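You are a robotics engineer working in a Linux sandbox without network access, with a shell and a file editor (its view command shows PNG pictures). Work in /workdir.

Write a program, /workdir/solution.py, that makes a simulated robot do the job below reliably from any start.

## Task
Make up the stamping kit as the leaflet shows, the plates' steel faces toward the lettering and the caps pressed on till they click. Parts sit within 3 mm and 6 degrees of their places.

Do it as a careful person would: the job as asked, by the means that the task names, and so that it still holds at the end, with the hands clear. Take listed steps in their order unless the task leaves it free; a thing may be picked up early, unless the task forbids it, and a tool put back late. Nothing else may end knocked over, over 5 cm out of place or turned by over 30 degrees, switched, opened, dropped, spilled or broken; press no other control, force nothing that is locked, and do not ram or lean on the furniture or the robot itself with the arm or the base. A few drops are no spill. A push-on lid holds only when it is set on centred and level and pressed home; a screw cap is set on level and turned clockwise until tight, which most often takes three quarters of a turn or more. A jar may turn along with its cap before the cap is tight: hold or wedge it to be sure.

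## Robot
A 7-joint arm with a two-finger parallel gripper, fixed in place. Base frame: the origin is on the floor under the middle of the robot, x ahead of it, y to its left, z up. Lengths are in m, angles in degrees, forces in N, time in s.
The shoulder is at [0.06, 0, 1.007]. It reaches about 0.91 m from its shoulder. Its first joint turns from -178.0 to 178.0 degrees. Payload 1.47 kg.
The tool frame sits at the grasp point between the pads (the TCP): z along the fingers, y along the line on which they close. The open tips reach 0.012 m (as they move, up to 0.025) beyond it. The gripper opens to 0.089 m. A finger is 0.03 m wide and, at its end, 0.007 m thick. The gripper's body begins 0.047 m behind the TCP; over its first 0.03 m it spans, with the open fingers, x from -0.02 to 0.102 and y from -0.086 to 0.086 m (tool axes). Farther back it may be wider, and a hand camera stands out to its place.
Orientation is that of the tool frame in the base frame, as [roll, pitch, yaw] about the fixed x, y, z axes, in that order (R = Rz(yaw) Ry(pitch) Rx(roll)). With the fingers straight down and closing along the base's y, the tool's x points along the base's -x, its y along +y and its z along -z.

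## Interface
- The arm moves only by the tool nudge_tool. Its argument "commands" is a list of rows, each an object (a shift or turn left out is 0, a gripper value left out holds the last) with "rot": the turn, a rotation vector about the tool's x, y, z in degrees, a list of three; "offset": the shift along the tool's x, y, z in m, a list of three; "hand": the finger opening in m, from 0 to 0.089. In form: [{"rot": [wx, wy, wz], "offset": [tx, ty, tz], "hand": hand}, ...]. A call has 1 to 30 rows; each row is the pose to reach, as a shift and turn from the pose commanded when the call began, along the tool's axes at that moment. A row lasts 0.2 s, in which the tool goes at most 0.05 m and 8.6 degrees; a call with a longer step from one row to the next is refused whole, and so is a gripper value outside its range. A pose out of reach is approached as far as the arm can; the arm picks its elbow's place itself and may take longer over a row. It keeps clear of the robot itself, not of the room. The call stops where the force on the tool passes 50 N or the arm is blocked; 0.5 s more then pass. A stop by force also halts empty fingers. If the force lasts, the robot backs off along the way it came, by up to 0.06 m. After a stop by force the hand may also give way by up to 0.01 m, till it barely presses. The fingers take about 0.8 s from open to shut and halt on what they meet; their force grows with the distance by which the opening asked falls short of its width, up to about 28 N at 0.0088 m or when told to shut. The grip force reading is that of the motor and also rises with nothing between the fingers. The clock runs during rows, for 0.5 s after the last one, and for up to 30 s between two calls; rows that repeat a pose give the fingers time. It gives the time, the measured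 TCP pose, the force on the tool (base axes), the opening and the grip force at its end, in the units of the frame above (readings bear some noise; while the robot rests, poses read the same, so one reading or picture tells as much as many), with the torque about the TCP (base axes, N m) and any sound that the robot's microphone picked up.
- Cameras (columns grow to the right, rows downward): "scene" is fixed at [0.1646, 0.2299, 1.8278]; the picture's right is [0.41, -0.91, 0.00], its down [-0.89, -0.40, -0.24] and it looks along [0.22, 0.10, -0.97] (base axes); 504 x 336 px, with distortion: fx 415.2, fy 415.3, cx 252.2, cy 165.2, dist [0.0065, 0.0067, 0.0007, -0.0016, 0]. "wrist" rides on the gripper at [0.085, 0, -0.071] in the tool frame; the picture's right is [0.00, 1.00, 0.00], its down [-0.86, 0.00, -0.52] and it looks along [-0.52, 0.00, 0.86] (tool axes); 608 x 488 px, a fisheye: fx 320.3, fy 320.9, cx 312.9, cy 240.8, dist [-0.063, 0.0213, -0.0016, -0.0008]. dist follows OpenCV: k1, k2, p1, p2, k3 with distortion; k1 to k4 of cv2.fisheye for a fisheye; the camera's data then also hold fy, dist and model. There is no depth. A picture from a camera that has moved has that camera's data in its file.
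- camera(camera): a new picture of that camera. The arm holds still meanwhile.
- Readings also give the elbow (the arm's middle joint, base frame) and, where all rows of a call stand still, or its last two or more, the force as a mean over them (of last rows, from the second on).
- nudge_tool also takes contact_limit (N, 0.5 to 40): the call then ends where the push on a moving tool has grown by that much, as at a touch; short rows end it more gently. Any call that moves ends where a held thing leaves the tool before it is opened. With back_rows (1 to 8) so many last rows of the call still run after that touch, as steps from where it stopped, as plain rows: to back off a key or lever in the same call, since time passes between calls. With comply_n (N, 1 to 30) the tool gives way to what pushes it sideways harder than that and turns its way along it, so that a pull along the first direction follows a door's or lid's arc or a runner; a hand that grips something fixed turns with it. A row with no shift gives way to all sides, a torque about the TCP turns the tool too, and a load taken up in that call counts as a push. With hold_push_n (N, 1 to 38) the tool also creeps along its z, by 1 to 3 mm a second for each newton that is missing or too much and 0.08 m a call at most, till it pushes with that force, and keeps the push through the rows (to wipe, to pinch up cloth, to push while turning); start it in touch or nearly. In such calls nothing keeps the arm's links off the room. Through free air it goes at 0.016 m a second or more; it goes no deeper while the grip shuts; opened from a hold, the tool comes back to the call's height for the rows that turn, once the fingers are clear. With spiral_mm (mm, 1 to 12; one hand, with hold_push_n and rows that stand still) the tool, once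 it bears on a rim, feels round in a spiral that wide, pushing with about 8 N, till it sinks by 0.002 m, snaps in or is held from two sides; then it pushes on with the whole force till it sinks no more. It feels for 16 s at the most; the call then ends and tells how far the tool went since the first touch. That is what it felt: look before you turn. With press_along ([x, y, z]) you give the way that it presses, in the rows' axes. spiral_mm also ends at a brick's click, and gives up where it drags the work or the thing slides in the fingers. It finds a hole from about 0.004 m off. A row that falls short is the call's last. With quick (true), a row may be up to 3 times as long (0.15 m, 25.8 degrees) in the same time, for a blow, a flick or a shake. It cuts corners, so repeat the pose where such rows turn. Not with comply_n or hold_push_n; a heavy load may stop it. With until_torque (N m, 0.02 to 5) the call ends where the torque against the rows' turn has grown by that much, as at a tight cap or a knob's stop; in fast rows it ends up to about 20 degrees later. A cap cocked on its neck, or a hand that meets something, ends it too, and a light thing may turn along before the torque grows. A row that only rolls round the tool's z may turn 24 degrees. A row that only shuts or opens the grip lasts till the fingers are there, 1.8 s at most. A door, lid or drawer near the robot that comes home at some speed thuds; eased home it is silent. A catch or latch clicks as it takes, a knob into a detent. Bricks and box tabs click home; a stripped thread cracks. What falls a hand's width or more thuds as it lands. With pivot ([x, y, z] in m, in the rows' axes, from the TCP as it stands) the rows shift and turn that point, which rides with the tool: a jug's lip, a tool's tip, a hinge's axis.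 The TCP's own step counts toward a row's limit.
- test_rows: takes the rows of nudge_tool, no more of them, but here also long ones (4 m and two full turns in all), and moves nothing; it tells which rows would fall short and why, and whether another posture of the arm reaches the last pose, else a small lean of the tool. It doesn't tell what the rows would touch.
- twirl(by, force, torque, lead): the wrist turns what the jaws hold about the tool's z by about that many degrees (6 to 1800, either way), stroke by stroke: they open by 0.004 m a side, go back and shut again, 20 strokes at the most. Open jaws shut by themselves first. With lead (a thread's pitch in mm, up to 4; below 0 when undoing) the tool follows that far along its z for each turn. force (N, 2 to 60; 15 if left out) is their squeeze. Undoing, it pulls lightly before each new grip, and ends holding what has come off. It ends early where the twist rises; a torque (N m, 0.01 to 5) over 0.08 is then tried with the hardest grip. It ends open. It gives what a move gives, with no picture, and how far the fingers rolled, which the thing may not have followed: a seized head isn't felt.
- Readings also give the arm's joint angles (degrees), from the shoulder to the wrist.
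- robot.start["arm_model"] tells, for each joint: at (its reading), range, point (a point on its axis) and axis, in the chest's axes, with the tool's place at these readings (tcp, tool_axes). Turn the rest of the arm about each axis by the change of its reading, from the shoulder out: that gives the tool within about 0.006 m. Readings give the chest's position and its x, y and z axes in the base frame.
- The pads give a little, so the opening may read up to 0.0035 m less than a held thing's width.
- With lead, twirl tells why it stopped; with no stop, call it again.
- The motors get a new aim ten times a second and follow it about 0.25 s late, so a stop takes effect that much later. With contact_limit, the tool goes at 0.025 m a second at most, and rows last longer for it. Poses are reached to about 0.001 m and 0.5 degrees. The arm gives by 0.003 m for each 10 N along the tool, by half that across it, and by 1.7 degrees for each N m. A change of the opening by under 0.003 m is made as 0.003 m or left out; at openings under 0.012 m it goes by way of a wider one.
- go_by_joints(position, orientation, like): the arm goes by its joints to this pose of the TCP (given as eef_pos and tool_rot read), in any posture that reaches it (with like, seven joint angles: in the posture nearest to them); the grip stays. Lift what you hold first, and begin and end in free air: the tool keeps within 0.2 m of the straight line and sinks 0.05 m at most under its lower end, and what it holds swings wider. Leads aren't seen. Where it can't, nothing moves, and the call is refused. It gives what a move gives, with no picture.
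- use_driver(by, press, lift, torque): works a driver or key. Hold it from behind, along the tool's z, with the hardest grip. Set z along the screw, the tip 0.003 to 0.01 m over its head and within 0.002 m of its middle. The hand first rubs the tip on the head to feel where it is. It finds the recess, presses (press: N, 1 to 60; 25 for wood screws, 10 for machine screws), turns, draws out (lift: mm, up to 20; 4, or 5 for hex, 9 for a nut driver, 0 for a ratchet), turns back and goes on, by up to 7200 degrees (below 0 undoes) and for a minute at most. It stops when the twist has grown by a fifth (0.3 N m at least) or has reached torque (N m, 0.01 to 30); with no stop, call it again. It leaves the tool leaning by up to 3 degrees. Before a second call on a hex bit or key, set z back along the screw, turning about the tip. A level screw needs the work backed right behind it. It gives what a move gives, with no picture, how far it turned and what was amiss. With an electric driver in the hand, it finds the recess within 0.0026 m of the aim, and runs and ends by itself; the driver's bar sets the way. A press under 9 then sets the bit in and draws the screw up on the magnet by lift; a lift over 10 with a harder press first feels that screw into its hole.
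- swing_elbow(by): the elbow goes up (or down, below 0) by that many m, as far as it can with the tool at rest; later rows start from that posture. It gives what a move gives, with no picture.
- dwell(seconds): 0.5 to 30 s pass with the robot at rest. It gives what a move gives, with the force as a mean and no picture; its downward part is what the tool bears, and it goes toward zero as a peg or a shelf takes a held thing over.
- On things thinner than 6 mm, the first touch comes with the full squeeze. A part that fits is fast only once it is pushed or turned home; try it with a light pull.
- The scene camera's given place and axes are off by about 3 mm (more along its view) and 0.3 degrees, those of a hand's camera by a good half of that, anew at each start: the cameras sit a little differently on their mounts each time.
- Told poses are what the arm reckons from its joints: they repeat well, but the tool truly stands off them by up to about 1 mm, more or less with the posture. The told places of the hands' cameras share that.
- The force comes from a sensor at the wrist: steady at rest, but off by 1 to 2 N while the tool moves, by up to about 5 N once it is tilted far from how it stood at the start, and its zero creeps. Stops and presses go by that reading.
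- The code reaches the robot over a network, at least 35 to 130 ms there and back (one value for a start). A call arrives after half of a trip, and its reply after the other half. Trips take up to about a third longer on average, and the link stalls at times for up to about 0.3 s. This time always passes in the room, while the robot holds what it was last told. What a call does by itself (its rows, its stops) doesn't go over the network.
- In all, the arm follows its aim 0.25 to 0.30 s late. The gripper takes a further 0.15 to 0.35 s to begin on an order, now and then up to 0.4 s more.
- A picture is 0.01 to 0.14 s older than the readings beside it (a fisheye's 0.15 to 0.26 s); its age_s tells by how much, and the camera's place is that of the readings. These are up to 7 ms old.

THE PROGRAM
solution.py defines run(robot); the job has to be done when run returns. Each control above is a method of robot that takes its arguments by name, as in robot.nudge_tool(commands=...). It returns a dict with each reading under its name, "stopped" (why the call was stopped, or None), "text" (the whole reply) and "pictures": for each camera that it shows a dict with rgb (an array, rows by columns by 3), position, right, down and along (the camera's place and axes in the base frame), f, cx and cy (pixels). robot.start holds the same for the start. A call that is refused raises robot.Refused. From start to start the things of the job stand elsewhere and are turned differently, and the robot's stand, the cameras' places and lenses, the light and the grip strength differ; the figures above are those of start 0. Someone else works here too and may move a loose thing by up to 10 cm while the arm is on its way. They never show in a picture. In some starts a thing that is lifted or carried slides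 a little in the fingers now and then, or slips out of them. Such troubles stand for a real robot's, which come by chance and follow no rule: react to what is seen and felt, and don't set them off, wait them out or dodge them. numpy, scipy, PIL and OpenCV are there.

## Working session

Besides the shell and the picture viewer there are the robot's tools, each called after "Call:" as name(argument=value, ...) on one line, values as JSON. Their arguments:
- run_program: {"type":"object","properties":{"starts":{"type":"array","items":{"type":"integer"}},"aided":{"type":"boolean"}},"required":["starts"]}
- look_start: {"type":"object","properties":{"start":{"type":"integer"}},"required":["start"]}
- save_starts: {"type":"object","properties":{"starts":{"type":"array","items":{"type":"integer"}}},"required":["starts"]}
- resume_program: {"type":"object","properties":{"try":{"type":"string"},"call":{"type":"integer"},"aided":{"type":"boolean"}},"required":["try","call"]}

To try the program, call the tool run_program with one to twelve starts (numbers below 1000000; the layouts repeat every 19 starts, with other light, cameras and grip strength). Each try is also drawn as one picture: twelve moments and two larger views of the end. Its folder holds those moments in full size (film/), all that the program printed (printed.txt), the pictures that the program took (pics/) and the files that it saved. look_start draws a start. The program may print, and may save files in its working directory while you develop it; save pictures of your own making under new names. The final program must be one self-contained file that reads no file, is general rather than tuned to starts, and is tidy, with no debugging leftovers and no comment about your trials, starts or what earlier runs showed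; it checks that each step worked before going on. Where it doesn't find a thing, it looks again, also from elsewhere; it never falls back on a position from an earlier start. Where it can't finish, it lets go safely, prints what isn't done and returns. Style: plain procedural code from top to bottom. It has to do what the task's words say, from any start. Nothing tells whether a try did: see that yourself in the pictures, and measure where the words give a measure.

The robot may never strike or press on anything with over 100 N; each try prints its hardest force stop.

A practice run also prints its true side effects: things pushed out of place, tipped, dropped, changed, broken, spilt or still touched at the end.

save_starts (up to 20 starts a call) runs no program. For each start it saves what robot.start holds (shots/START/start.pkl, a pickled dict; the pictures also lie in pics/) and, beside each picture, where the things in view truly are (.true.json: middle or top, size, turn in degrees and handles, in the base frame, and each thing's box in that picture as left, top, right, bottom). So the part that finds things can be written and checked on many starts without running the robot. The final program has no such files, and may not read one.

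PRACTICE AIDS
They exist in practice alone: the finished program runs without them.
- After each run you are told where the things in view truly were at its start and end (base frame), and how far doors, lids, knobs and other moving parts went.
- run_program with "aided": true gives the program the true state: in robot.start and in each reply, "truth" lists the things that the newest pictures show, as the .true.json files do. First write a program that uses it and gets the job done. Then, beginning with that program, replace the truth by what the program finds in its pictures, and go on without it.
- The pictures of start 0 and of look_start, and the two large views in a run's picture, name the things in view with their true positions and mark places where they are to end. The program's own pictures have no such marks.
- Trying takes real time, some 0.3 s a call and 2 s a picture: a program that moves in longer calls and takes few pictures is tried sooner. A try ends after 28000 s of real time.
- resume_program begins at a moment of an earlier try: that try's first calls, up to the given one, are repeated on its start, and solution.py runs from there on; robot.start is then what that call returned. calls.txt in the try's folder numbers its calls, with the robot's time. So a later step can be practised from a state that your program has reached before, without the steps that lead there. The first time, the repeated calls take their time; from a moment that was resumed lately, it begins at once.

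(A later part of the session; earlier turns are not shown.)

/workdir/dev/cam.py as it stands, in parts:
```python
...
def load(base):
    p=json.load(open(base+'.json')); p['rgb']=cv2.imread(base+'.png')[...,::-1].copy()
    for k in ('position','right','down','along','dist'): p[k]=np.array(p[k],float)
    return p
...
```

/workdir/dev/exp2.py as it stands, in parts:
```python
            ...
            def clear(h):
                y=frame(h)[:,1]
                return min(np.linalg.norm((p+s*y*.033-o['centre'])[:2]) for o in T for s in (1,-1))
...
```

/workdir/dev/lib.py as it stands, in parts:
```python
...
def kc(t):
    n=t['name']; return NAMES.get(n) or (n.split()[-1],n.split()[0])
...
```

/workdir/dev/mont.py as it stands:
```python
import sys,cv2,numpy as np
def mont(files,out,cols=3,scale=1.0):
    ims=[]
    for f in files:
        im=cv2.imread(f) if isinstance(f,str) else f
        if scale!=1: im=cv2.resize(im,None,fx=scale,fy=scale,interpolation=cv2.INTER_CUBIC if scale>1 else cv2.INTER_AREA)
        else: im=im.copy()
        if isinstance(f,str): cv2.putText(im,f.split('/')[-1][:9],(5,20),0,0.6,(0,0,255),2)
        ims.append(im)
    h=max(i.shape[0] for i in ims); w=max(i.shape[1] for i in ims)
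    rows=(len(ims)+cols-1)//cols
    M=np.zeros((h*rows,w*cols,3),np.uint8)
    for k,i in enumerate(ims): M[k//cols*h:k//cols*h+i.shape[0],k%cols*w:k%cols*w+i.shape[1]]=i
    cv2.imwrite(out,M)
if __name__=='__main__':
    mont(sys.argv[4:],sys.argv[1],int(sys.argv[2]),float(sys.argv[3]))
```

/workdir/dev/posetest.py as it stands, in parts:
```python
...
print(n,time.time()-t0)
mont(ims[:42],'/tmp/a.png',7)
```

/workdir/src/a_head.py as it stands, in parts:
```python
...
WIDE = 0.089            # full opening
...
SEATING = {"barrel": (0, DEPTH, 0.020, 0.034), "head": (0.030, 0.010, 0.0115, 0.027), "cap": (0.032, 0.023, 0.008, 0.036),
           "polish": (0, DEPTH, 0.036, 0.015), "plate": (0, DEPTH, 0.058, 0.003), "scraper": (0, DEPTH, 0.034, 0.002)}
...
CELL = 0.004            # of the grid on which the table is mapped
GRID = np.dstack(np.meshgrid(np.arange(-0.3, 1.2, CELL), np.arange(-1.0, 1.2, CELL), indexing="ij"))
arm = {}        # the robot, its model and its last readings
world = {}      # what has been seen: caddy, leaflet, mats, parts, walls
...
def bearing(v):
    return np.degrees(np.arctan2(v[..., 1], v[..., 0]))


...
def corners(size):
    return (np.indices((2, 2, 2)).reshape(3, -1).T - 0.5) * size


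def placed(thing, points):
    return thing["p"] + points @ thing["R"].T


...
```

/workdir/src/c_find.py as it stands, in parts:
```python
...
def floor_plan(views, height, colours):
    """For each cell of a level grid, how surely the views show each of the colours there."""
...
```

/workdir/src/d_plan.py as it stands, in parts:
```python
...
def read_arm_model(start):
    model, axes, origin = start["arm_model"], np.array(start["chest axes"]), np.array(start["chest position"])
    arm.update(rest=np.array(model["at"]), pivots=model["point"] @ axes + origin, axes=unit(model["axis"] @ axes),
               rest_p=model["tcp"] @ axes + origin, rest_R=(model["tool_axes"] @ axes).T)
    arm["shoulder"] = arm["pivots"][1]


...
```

```bash
cd /workdir && cat dev/hooks.py dev/lib.py dev/caltest.py dev/plantest.py dev/build.sh dev/tr.sh; ls runs | tail -30; du -sh runs; df -h . | tail -1
```

```text
# ================= dev hooks (not part of the final program)
import pickle, time, traceback, sys
np.set_printoptions(suppress=True,linewidth=200,precision=1)
DEV=dict(log=[],truth=[],out=open('trace.txt','w'),t=0,ctx=[],brief=[],calls=0,pics=0,last=None)
NAMES={'silicone head':('head','rose'),'stamper cap':('cap','white'),'plain scraper':('scraper','orange'),'yellow backed plate':('plate','gold')}
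def kc(t):
    n=t['name']; return NAMES.get(n) or (n.split()[-1],n.split()[0])
def say(*a): print('%6.1f'%DEV['t'],' '*len(DEV['ctx']),*a,file=DEV['out'],flush=True)
def true_of(part):
    c=[t for t in DEV['truth'] if kc(t)==(part['kind'],part['colour'])]
    t=min(c,key=lambda t:np.linalg.norm(part['p']-t['centre'])) if c else None
    return None if t and part['kind'] in ('head','cap') and np.linalg.norm(part['p']-t['centre'])>.03 else t
def desc(part,frame=None):
    if part is None: return 'None'
    s='%s %s [%.3f %.3f %.3f] tilt %.0f m %.2f n %d'%(part['colour'],part['kind'],*part['p'],tilt(part),part.get('match',0),part.get('seen',0)); t=true_of(part)
    if t:
        e=(part['p']-t['centre'])*1e3
        s+=' | err %s true tilt %d'%(e if frame is None else e@frame,t['tilt'])
        if part['kind'] in FLAT: s+=' dyaw %.0f'%((bearing(part['R'][:,0])-t['yaw']+180)%360-180)
    return s
def keep(r):
    new=r.get('truth') or []
    if 'pictures' in r and r['pictures']: DEV['recent']=(DEV.get('recent',[])+[new])[-4:]
    names={u['name'] for u in new}; multi=('silicone head','stamper cap')
    out=list(new)+[t for t in DEV['truth'] if t['name'] not in names and t['name'] not in multi]
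    for T in DEV.get('recent',[])[::-1]:
        out+=[t for t in T if t['name'] in multi and all(u['name']!=t['name'] or np.linalg.norm(np.subtract(u['centre'],t['centre']))>.02 for u in out)]
    DEV['truth']=out
class Spy:
    def __init__(s,r): s.r=r; s.start=r.start; s.Refused=r.Refused
    def __getattr__(s,n):
        def f(**k):
            DEV['calls']+=1
            try: r=getattr(s.r,n)(**k)
            except s.r.Refused as e: say('REFUSED',n,e); DEV['brief'].append('refused'); raise
            keep(r); DEV['t']=r.get('time_s',DEV['t']); DEV['last']=r
            if n=='camera':
                DEV['pics']+=1
                DEV['log'].append(('/'.join(DEV['ctx']),dict(pictures=r['pictures'],tcp=(arm['p'],arm['R']),gap=arm['gap'],truth=list(DEV['truth']),held=arm['held'] and {k:v for k,v in arm['held'].items()},t=DEV['t'])))
            elif r['stopped'] or r.get('heard') or 'spiral_mm' in k or k.get('hold_push_n') in (4,9):
                extra=[l for l in r['text'].split('\n') if l.strip() and not l.startswith(('time_s','eef_pos','tool_rot','ft_','finger_','joint','elbow','chest','truth'))]
                st=(r['stopped'] or '')
                say('call',DEV['calls'],{a:b for a,b in k.items() if a not in('commands','press_along')},'z %.4f'%r['eef_pos'][2],'F',r['ft_force'],r.get('heard') or '',' '.join(extra)[:300] if 'as much as was asked' not in st else 'touch')
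                if 'spiral_mm' in k: DEV['brief'].append('spiral')
                elif k.get('hold_push_n') in (4,9): DEV['brief'].append('push')
                if st and 'as much as was asked' not in st and 'spiral_mm' not in k: DEV['brief'].append('STOP(%s)'%st[:25])
                if r.get('heard') and r['heard']!='snap': DEV['brief'].append('HEARD(%s)'%r['heard'])
            return r
        return f
def wrap(name,after=None,before=None,quiet=False):
    g=globals(); f=g[name]
    def w(*a,**k):
        if before: before(*a,**k)
        DEV['ctx'].append(name); t0=time.process_time()
        try: out=f(*a,**k)
        finally: DEV['ctx'].pop()
        if after: after(out,*a,**k)
        return out
    g[name]=w
def true_caddy():
    c=[t for t in DEV['truth'] if 'caddy' in t['name']]
    return c[0] if c else None
def caddy_err(frame=np.eye(3)):
    c=true_caddy(); w=world['caddy']
    return 'm %.2f'%w['match']+(' err %s dyaw %.1f'%((w['p']-c['centre'])*1e3@frame,(bearing(w['R'][:,0])-c['yaw']+180)%360-180) if c else '')
def a_survey(ok):
    say('SURVEY',ok,'caddy',caddy_err(),'leaflet %.2f'%world['leaflet']['match'],'mats',len(world['mats']),'heaps',len(world['heaps']),'parts',len(world['parts']),'set',len(world['set']))
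    DEV['brief'].append('S%d'%(len(world['parts'])+len(world['set'])+bool(arm['held'])))
    for p in world['parts']:
        t=true_of(p)
        if (t and (np.linalg.norm(p['p']-t['centre'])>.004 or abs(tilt(p)-t['tilt'])>15)) or p['match']<.45: say('   ',desc(p))
    DEV['log'].append(('world',pickle.loads(pickle.dumps(world))))
wrap('survey',a_survey); wrap('first_look',lambda ok:say('first look',ok,'mount',world.get('mount',np.zeros(3))*1e3))
wrap('examine',lambda ok,part,w:(say('examine',ok,desc(part)),ok or DEV['brief'].append('noexam')))
wrap('vanished',lambda v,part,views:v and say('vanished',desc(part)))
def lean_of(R): return 'head %.0f tilt %.0f'%(bearing(R[:,0]),angle(R[:,2],-UP))
wrap('plan_seating',lambda o,*a:say('plan_seating %.1f'%o[0],o[1] and (lean_of(o[1][1]),o[1][2],lean_of(o[2]))))
wrap('plan_staging',lambda o,*a:(say('plan_staging %.1f'%o[0],o[1] and (lean_of(o[1][1]),o[1][2],np.round(o[2][0],3).tolist(),lean_of(o[2][1]))),DEV['brief'].append('stage' if o[0]<np.inf else 'NOPLAN')))
wrap('pick',lambda ok,part,*a:(say('pick',ok,'gap',arm['gap'],desc(carried(),arm['R']) if arm['held'] else desc(part)),ok or DEV['brief'].append('nopick')))
wrap('travel',lambda ok,p,R,*a:ok or (say('travel failed',np.round(p,3).tolist(),lean_of(R),np.round(arm['p'],3).tolist()),DEV['brief'].append('notravel')))
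wrap('swing_to',lambda ok,*a:len(DEV['ctx'])>1 and (say('swing_to',ok),DEV['brief'].append('swing')))
def a_aim(ok,k):
    s=''
    if arm['held']:
        s=desc(carried(),arm['R']); c=true_caddy()
        if KIT[k][0] in('head','cap'): s+=' || '+desc(world['set'][k%3],arm['R']).split('|')[-1]
    say('aim',ok,'caddy',caddy_err(arm['R']),'held',s)
wrap('take_aim',a_aim)
wrap('insert',lambda ok,*a:(say('insert',ok),ok or DEV['brief'].append('noinsert')))
wrap('put_down',lambda o,*a:say('put_down held',bool(arm['held']),desc(world['parts'][-1]) if world['parts'] else ''))
wrap('put_aside',lambda o:DEV['brief'].append('aside'))
wrap('confirm',lambda o,k:(say('confirm',desc(world['set'].get(k))),k in world['set'] or DEV['brief'].append('noconfirm')))
wrap('press_cap',lambda o,k:(say('press',arm['clicked']),arm['clicked'] or DEV['brief'].append('NOCLICK')))
wrap('look_closely'); wrap('inspect')
wrap('do_step',lambda ok,k:ok or DEV['brief'].append('FAILED'),lambda k:(say('=== step',k,KIT[k][:2],'call',DEV['calls']),DEV['brief'].append('|%d'%k)))
def verdict():
    c=true_caddy()
    if not c: return
    F=turn('z',c['yaw']); bad=[]; worst=0
    for k,(kind,colour,x,y) in enumerate(KIT):
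        s=new_part(kind,colour,np.array(c['centre'])+F@[x,y,CADDY[2]/2-DEPTH],F); s['p'][2]+=SEATING[kind][0]+s['size'][2]/2
        t=true_of(s)
        if ONLY and k not in ONLY: continue
        if not t: (kind=='head' or bad.append('%d?'%k)); continue
        e=(t['centre']-s['p'])@F*1e3; dy=(t['yaw']-c['yaw']+180)%360-180 if kind in FLAT else 0
        say('final',k,kind,e,t['tilt'],dy); worst=max(worst,np.linalg.norm(e))
        if np.linalg.norm(e)>2.8 or t['tilt']>5 or abs(dy)>5: bad.append('%d:%s/%d/%d'%(k,e,t['tilt'],dy))
    print('VERDICT','ok' if not bad else bad[:4],'worst %.1f'%worst)
ONLY=None
if ONLY:
    real_step=do_step
    def do_step(k): return real_step(k) if k in ONLY else True
real_run=run
def run(robot):
    keep(robot.start); t0=time.process_time(); t1=time.time()
    try: real_run(Spy(robot))
    except Exception:
        traceback.print_exc(file=DEV['out']); print(traceback.format_exc()[-600:])
    b=' '.join(DEV['brief']); import re; b=re.sub(r'(\|\d+ )+(?=\|)','',b)
    say(b); print(b); verdict(); print('cpu %.0f real %.0f sim %.0f calls %d pics %d'%(time.process_time()-t0,time.time()-t1,DEV['t'],DEV['calls'],DEV['pics']))
    pickle.dump(DEV['log'],open('log.pkl','wb')); DEV['out'].close()
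import sys,glob,pickle,time; sys.path.insert(0,'/workdir/dev')
from mont import mont
exec(compile(''.join(open(f).read() for f in sorted(glob.glob('/workdir/src/*.py'))),'prog','exec'))
np.set_printoptions(suppress=True,linewidth=200,precision=2)
def logs(pat='00[78]_*',only=None):
    for d in sorted(glob.glob('/workdir/runs/'+pat),key=lambda d:int(d.split('start')[1])):
        s=int(d.split('start')[1])
        if only and s not in only: continue
        L=pickle.load(open(d+'/log.pkl','rb')); world.clear()
        r=L[0][1]; world['mount'],m=calibrate(mk(r)); yield s,L[:-2],L[-2][1]
def mk(r):
    v=new_view(r['pictures']['wrist'],*r['tcp'],r['gap']); v['rgb']=r['pictures']['wrist']['rgb']; return v
PAL={'table':(200,160,100),'mat':(170,150,220),'caddy':(110,60,30),'black':(0,0,0),'grey':(120,120,120),'white':(255,255,255),'rose':(255,170,170),'pink':(255,0,160),'teal':(0,200,200),'purple':(120,0,200),'red':(255,0,0),'green':(0,200,0),'gold':(255,255,0),'blue':(0,0,255),'orange':(255,120,0)}
def labels(v):
    im=sum(v['is'][k][...,None]*np.array(c) for k,c in PAL.items())
    return np.clip(im*(.5+.5*v['free'][...,None]),0,255).astype(np.uint8)[...,::-1].copy()
def draw(v,things,centre=None,half=60,z=3,base=None):
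    im=v['rgb'][...,::-1] if base is None else base
    c=project(v,centre).round() if centre is not None else None
    if c is None: o=np.zeros(2); im=cv2.resize(im,None,fx=z,fy=z,interpolation=cv2.INTER_CUBIC)
    else:
        o=c-half; im=cv2.warpAffine(im,np.float32([[z,0,(-o[0]+.5)*z-.5],[0,z,(-o[1]+.5)*z-.5]]),(2*half*z,2*half*z),flags=cv2.INTER_CUBIC)
    for t in things:
        if 'sections' not in t and 'edges' not in t: t=dict(t,sections=[(corners(t['size']),'x')])
        for P,_,_ in outline(v,t):
            for u in (project(v,P)-o+.5)*z-.5: cv2.circle(im,(int(round(u[0])),int(round(u[1]))),1,(0,255,0),-1)
    return im
NAMES={'silicone head':('head','rose'),'stamper cap':('cap','white'),'plain scraper':('scraper','orange'),'yellow backed plate':('plate','gold')}
def kc(t):
    n=t['name']; return NAMES.get(n) or (n.split()[-1],n.split()[0])
def truepart(t): return new_part(*kc(t),t['centre'],turn('z',t['yaw']))
def runlogs(pat,only=None):
    """new-style logs: yields start, entries"""
    for d in sorted(glob.glob('/workdir/runs/'+pat),key=lambda d:int(d.split('start')[1])):
        s=int(d.split('start')[1])
        if only and s not in only: continue
        L=pickle.load(open(d+'/log.pkl','rb')); world.clear(); arm.clear()
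        st=pickle.load(open('/workdir/shots/%d/start.pkl'%(s%19),'rb')); read_arm_model(st); arm.update(held=None,gap=WIDE)
        world.update(table=0.74, set={}, parts=[], rack=[], mats=[], heaps=[], surveys=0)
        yield s,L
def tcaddy(r): return [t for t in r['truth'] if 'caddy' in t['name']][0]
def true_near(T,part):
    c=[t for t in T if kc(t)==(part['kind'],part['colour'])]
    return min(c,key=lambda t:np.linalg.norm(part['p']-t['centre'])) if c else None
exec(open('/workdir/dev/lib.py').read())
import inspect as _i
def fingers(view):
    g = WIDE / 2 - 0.0001
    lines = [((0.0101, g, 0.00844), (-0.0119, g, 0.00844)), ((-0.0145, g, 0.0045), (-0.0145, g, -0.0245)),
             ((0.0136, g + 0.0057, 0.00996), (0.0136, g + 0.0033, 0.00996)),
             ((0.0151, g + 0.0075, -0.0045), (0.0151, g + 0.0075, 0.0055)),
             ((0.0071, g + 0.0145, -0.0225), (0.0071, g + 0.0145, -0.0085))]
    points = np.vstack([np.linspace(a, b, 10) for a, b in lines])
    ways = -np.repeat([unit(np.subtract(b, a)) for a, b in lines], 10, 0)
    return {"p": view["p"], "R": view["R"],"edges": (np.vstack([points, points * [1, -1, 1]]), np.vstack([ways, ways * [-1, 1, -1]]))}
def remount(v,m):
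    v['eye']=v['eye0']+v['R']@m[:3]; v['axes']=v['axes0']@Rotation.from_rotvec(v['R']@m[3:]).as_matrix().T
def mk2(r,m):
    world['mount']=np.zeros(3); v=mk(r); v['eye0']=v['eye'].copy(); v['axes0']=v['axes'].copy(); remount(v,m); return v
def bundle(views,caddy,m,wf,nf=3):
    prior=np.r_[np.full(3,1/.0017**2),np.full(3,1/np.radians(.17)**2),1,1,1,1]
    for reach in (3,2,2,2):
        rows=[]
        for i,v in enumerate(views):
            remount(v,m)
            for thing,own in [(caddy,1)]+[(fingers(v),0)]*(i<nf):
                for P,ways,c in outline(v,thing):
                    sl,off,w,vis=find_edges(v,P,ways,c,reach); vis=vis|(own==0)
                    rows.append(np.c_[-sl@v['R'],-np.cross(P-v['eye'],sl)@v['R'],own*sl,own*np.cross(P-caddy['p'],sl)[:,2],off,w*(1 if own else wf)][vis])
        rows=np.vstack(rows); A,b=rows[:,:10],rows[:,10]; x=np.zeros(10)
        for sc in (.6,.4,.25,.2):
            w=rows[:,11]/(1+((b-A@x)/(sc*reach+.2))**2)
            x=np.linalg.solve(A.T*w@A+np.diag(prior),A.T*w@b-prior*np.r_[m,np.zeros(4)])
        m=m+x[:6]; caddy=dict(caddy,p=caddy['p']+x[6:9],R=turn('z',np.degrees(x[9]))@caddy['R'])
    return m,caddy
ALL={}
for s,L in runlogs('01[12]_*'):
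    if s in (10,): continue
    W=[r for c,r in L if c=='world'][0]; n=[c for c,r in L].index('world')
    m0=np.r_[W['mount'],0,0,0]
    V=[mk2(r,m0) for c,r in L[:n]][::-1]
    res={}
    for name,(m,cad) in {'old':(m0,W['caddy']),'b1':bundle(V,W['caddy'],m0,1),'b.2':bundle(V,W['caddy'],m0,.2),'b5':bundle(V,W['caddy'],m0,5)}.items():
        E=[];P=[]
        for c,r in L:
            if c.endswith('take_aim'):
                t=tcaddy(r); v=mk2(r,m); h=r['held']; R=r['tcp'][1]
                car=dict(h,p=r['tcp'][0]+R@h['p'],R=R@h['R'])
                T=[truepart(u) for u in r['truth'] if u['name'].split()[-1] in('barrel','head','cap','polish','plate','scraper') and u['centre'][2]>.77 and np.linalg.norm(np.subtract(u['centre'],t['centre']))<.17]
                c0=new_caddy([*t['centre'][:2],cad['p'][2]],turn('z',t['yaw']))
                f=fit(c0,[v],[.002,.002,0,0,0,.5],(5,3,2,2),T+[car])
                E.append(np.r_[(f['p']-t['centre'])[:2]*1e3,bearing(R[:,0])])
            if c.endswith('pick') and r['tcp'][1][2,2]<-.99:
                v=mk2(r,m); T=[u for u in r['truth'] if u['name'].split()[-1] in('barrel','head','cap','polish') and u['tilt']==0 and np.linalg.norm((u['centre']-r['tcp'][0])[:2])<.01]
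                if T:
                    q=truepart(T[0]); q['p'][2]=(.74 if foot(q)<.744 else .748)+q['size'][2]/2+cad['p'][2]-.755
                    f=fit(q,[v],[.002,.002,0,0,0,0],(5,3,2,2)); P.append(((f['p']-T[0]['centre'])@r['tcp'][1]*1e3)[:2])
        E=np.array(E); h=np.radians(E[:,2]); c,sn=np.cos(h),np.sin(h); o=np.ones(len(E))
        A=np.r_[np.c_[o,0*o,c,sn],np.c_[0*o,o,sn,-c]]; b=np.r_[E[:,0],E[:,1]]
        x=np.linalg.solve(A.T@A+np.diag([1/.09*.1,1/.09*.1,1e-3,1e-3]),A.T@b)
        print(s,name,'m',m[:3]*1e3,np.degrees(m[3:]),'z %.1f'%((cad['p'][2]-.755)*1e3),'aim bias',x[2:],'res %.2f'%np.std(b-A@x),'pick',np.mean(P,0),np.std(P,0))
        ALL.setdefault(name,[]).append(np.r_[(cad['p'][2]-.755)*1e3,x[2:],np.mean(P,0),x[2]-np.mean(P,0)[0]])
for k,v in ALL.items(): print(k,'z aimx aimy pickx picky relx: mean',np.mean(v,0),'sd',np.std(v,0))
exec(open('/workdir/dev/lib.py').read())
only=[int(a) for a in sys.argv[1:]]
for s,L,T in logs('00[78]_*',only):
    st=pickle.load(open('/workdir/shots/%d/start.pkl'%(s%19),'rb')); read_arm_model(st); arm.update(held=None,gap=WIDE)
    V=[mk(r) for tag,r in L if tag=='survey'][:8]
    world.update(table=0.74, set={}, parts=[], rack=[], mats=[], heaps=[], surveys=0)
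    read_fixtures(V); read_parts(V)
    mid=bearing(world['caddy']['p']-arm['shoulder'])
    P=[overlook(*a) for a in [(mid,.42,40),(mid,.3,22),(15,.42,40),(-10,.36,30),(40,.32,25),(70,.3,25),(mid,.36,10)]]
    if s==only[0]: print(postures(np.array([p for p,_ in P]),np.array([R for _,R in P])))
    arm['p'],arm['R']=P[0]
    print('==',s)
    for k,st in enumerate(KIT):
        c=[p for p in world['parts'] if (p['kind'],p['colour'])==st[:2]]
        if not c: world['set'][k]=seat_of(k); continue
        part=min(c,key=tilt); t0=time.time()
        cost,g,R=plan_seating(part,seat_of(k)) if tilt(part)<7 else (np.inf,None,None); t1=time.time()
        o='%d %s tilt %.0f seat %.1f %.1fs'%(k,st[0],tilt(part),cost,t1-t0)
        if cost>22 and st[0] in ROUND:
            c2,g2,e=plan_staging(part); o+=' stage %.1f %.1fs'%(c2,time.time()-t1)
            if g2: o+=' lean %.0f -> %.0f open %.3f'%(angle(g2[1][:,2],-UP),angle(e[1][:,2],-UP),g2[2]); g=g2
        if g:
            t1=time.time(); r=plan_route(g[0]-.04*g[1][:,2],g[1],g[2]); o+=' route %.1fs z %.2f'%(time.time()-t1,r[0][-1,2])
        print(o)
        forget(part); world['set'][k]=seat_of(k)
#!/bin/bash
cd /workdir
if [ "$1" = final ]; then cat src/*.py > solution.py; else cat src/*.py dev/hooks.py > solution.py; fi
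python3 -m py_compile solution.py && wc -l solution.py
#!/bin/bash
# tr.sh run_glob awk_range
cut -c1-${W:-175} /workdir/runs/$1/trace.txt | sed -E 's/ +/ /g; s/0\.0419+6?/0.042/; s/mean force: \[[^]]*\]//; s/the tool went since the first touch/went/; s/true tilt/tt/g' | awk "$2"
007_start20
008_start21
008_start22
008_start23
008_start24
008_start25
008_start28
008_start29
008_start30
008_start31
008_start32
008_start34
008_start37
009_start14
010_start27
010_start28
010_start33
010_start46
010_start47
010_start52
010_start65
010_start66
011_start14
011_start16
012_start0
012_start1
012_start10
012_start13
012_start18
012_start5
2.2G	runs
/dev/vda        252G  3.7G   78G   5% /
```

View /workdir/start0/pics/000_scene.png

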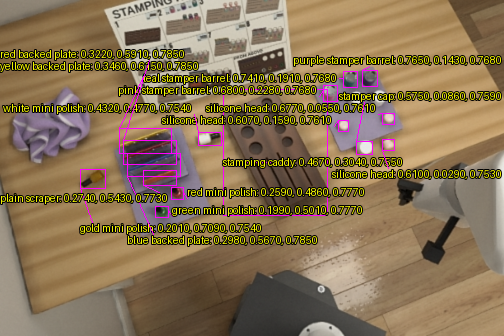

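View /workdir/start0/pics/000_wrist.png

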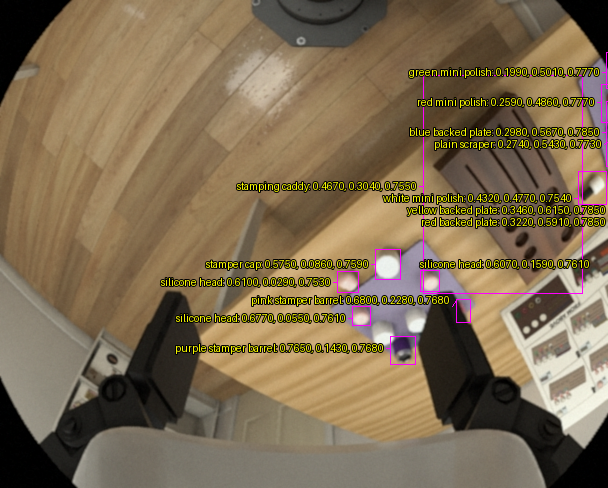

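```bash
cd /workdir && ls runs | head -20; cat > dev/survtest.py <<'EOF'
exec(open('/workdir/dev/lib.py').read())
def surveys():
    """yields name, views-raw(list), truth, base world(set etc)"""
    for d in sorted(glob.glob('/workdir/runs/00[78]_*')):
        L=pickle.load(open(d+'/log.pkl','rb'))
        yield d.split('/')[-1],[r for tag,r in L if tag=='survey'][:8],[],L[-2][1],None
    for d in sorted(glob.glob('/workdir/runs/0[1-9][1-9]_*')+glob.glob('/workdir/runs/0[2-9]0_*')):
        try: L=pickle.load(open(d+'/log.pkl','rb'))
        except Exception: continue
        far,near,n=[],[],0
        for c,r in L:
            if c=='world':
                yield d.split('/')[-1]+'#%d'%n,far,near,(near or far)[-1]['truth'],r
                far,near,n=[],[],n+1
            elif c.endswith('survey'): far.append(r)
            elif c.endswith('survey/look_closely'): near.append(r)
def setup(name,far,W):
    s=int(name.split('start')[1].split('#')[0]); world.clear(); arm.clear()
    read_arm_model(pickle.load(open('/workdir/shots/%d/start.pkl'%(s%19),'rb'))); arm.update(held=None,gap=WIDE)
    world.update(table=0.74, set={}, parts=[], rack=[], mats=[], heaps=[], surveys=0)
    return s
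if __name__=='__main__':
    n=0
    for name,far,near,T,W in surveys():
        print(name,len(far),len(near),len(T),W and len(W['set']),[t['name'] for t in T if kc(t)[0] not in SEATING] if n<2 else ''); n+=1
EOF
python3 dev/survtest.py
```

```text
002_start14
003_start14
004_start14
005_start0
005_start7
006_start7
007_start19
007_start20
008_start21
008_start22
008_start23
008_start24
008_start25
008_start28
008_start29
008_start30
008_start31
008_start32
008_start34
008_start37
007_start19 4 0 16 None ['stamping caddy']
007_start20 4 0 16 None ['stamping caddy']
008_start21 4 0 16 None 
008_start22 4 0 16 None 
008_start23 4 0 16 None 
008_start24 4 0 16 None 
008_start25 4 0 17 None 
008_start28 4 0 16 None 
008_start29 4 0 16 None 
008_start30 4 0 18 None 
008_start31 4 0 16 None 
008_start32 4 0 16 None 
008_start34 4 0 17 None 
008_start37 4 0 16 None 
011_start14#0 8 3 16 0 
011_start14#1 8 3 18 13 
011_start16#0 8 3 16 0 
012_start0#0 8 3 16 0 
012_start0#1 8 3 16 9 
012_start1#0 8 3 16 0 
012_start10#0 8 3 16 0 
012_start10#1 8 3 16 0 
012_start10#2 8 3 16 0 
012_start10#3 8 3 16 0 
012_start10#4 8 3 16 0 
012_start13#0 8 3 16 0 
012_start18#0 8 3 16 0 
012_start18#1 8 3 16 3 
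012_start5#0 8 3 16 0 
012_start5#1 8 3 16 1 
```

```bash
cd /workdir && cat > /tmp/t1.py <<'EOF'
exec(open('/workdir/dev/survtest.py').read().split("if __name__")[0])
out=[]
for name,far,near,T,W in surveys():
    if name[:3]<'011' : continue
    if not name.endswith('#0'): continue
    setup(name,far,W); world['mount']=W['mount']; world['gain']=W['gain']
    V=[mk(r) for r in far]; world['caddy']=W['caddy']
    plan=floor_plan(V,.74,list(PAL))
    im=np.clip(sum(plan[k][...,None]*np.array(c) for k,c in PAL.items()),0,255).astype(np.uint8)[...,::-1].copy()
    def px(p): return tuple(int(a) for a in ((np.array(p[:2])-GRID[0,0])/CELL)[::-1])
    for t in W['mats']+W['heaps']+[W['leaflet'],W['caddy']]:
        P=placed(t,corners(t['size'])); h=cv2.convexHull(np.array([px(p) for p in P])); cv2.polylines(im,[h],True,(0,0,255) if t is W['leaflet'] else (0,255,0),1)
    im=im[::-1,::-1][20:360,60:500].copy(); cv2.putText(im,name+' %.2f'%W['leaflet']['match'],(5,15),0,.5,(255,255,255))
    out.append(im); print(name,[np.round(m['size'],3).tolist() for m in W['mats']+W['heaps']], np.round((W['leaflet']['p']-W['caddy']['p'])@W['caddy']['R'],3),bearing(W['leaflet']['R'][:,0])-bearing(W['caddy']['R'][:,0]))
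out+=[out[0]*0]*(9-len(out))
cv2.imwrite('/tmp/a.png',np.vstack([np.hstack(out[i:i+3]) for i in (0,3,6)]))
EOF
python3 /tmp/t1.py
```

```text
011_start14#0 [[0.25, 0.194, 0.016], [0.199, 0.194, 0.016], [0.177, 0.238, 0.116]] [0.06 0.25 0.12] -5.137256611610091
011_start16#0 [[0.253, 0.193, 0.016], [0.199, 0.191, 0.016], [0.176, 0.224, 0.116]] [ 0.26 -0.06  0.12] -102.79865897511371
012_start0#0 [[0.253, 0.191, 0.016], [0.202, 0.188, 0.016], [0.161, 0.211, 0.016]] [0.29 0.04 0.12] -97.80717429593658
012_start1#0 [[0.255, 0.195, 0.016], [0.188, 0.2, 0.016], [0.176, 0.244, 0.116]] [-0.13 -0.28  0.12] -211.64735710892418
012_start10#0 [[0.202, 0.194, 0.016], [0.222, 0.194, 0.016], [0.171, 0.224, 0.116], [0.047, 0.154, 0.116]] [ 0.05 -0.13  0.1 ] 80.48926110898464
012_start13#0 [[0.192, 0.252, 0.016], [0.193, 0.203, 0.016], [0.175, 0.245, 0.116]] [-0.01  0.25  0.12] 7.084698255557967
012_start18#0 [[0.25, 0.194, 0.016], [0.202, 0.194, 0.016], [0.168, 0.214, 0.016]] [-0.05  0.23  0.12] -6.169904479272297
012_start5#0 [[0.255, 0.194, 0.016], [0.202, 0.194, 0.016], [0.18, 0.237, 0.116]] [-0.26  0.17  0.12] 77.5474971231622
```

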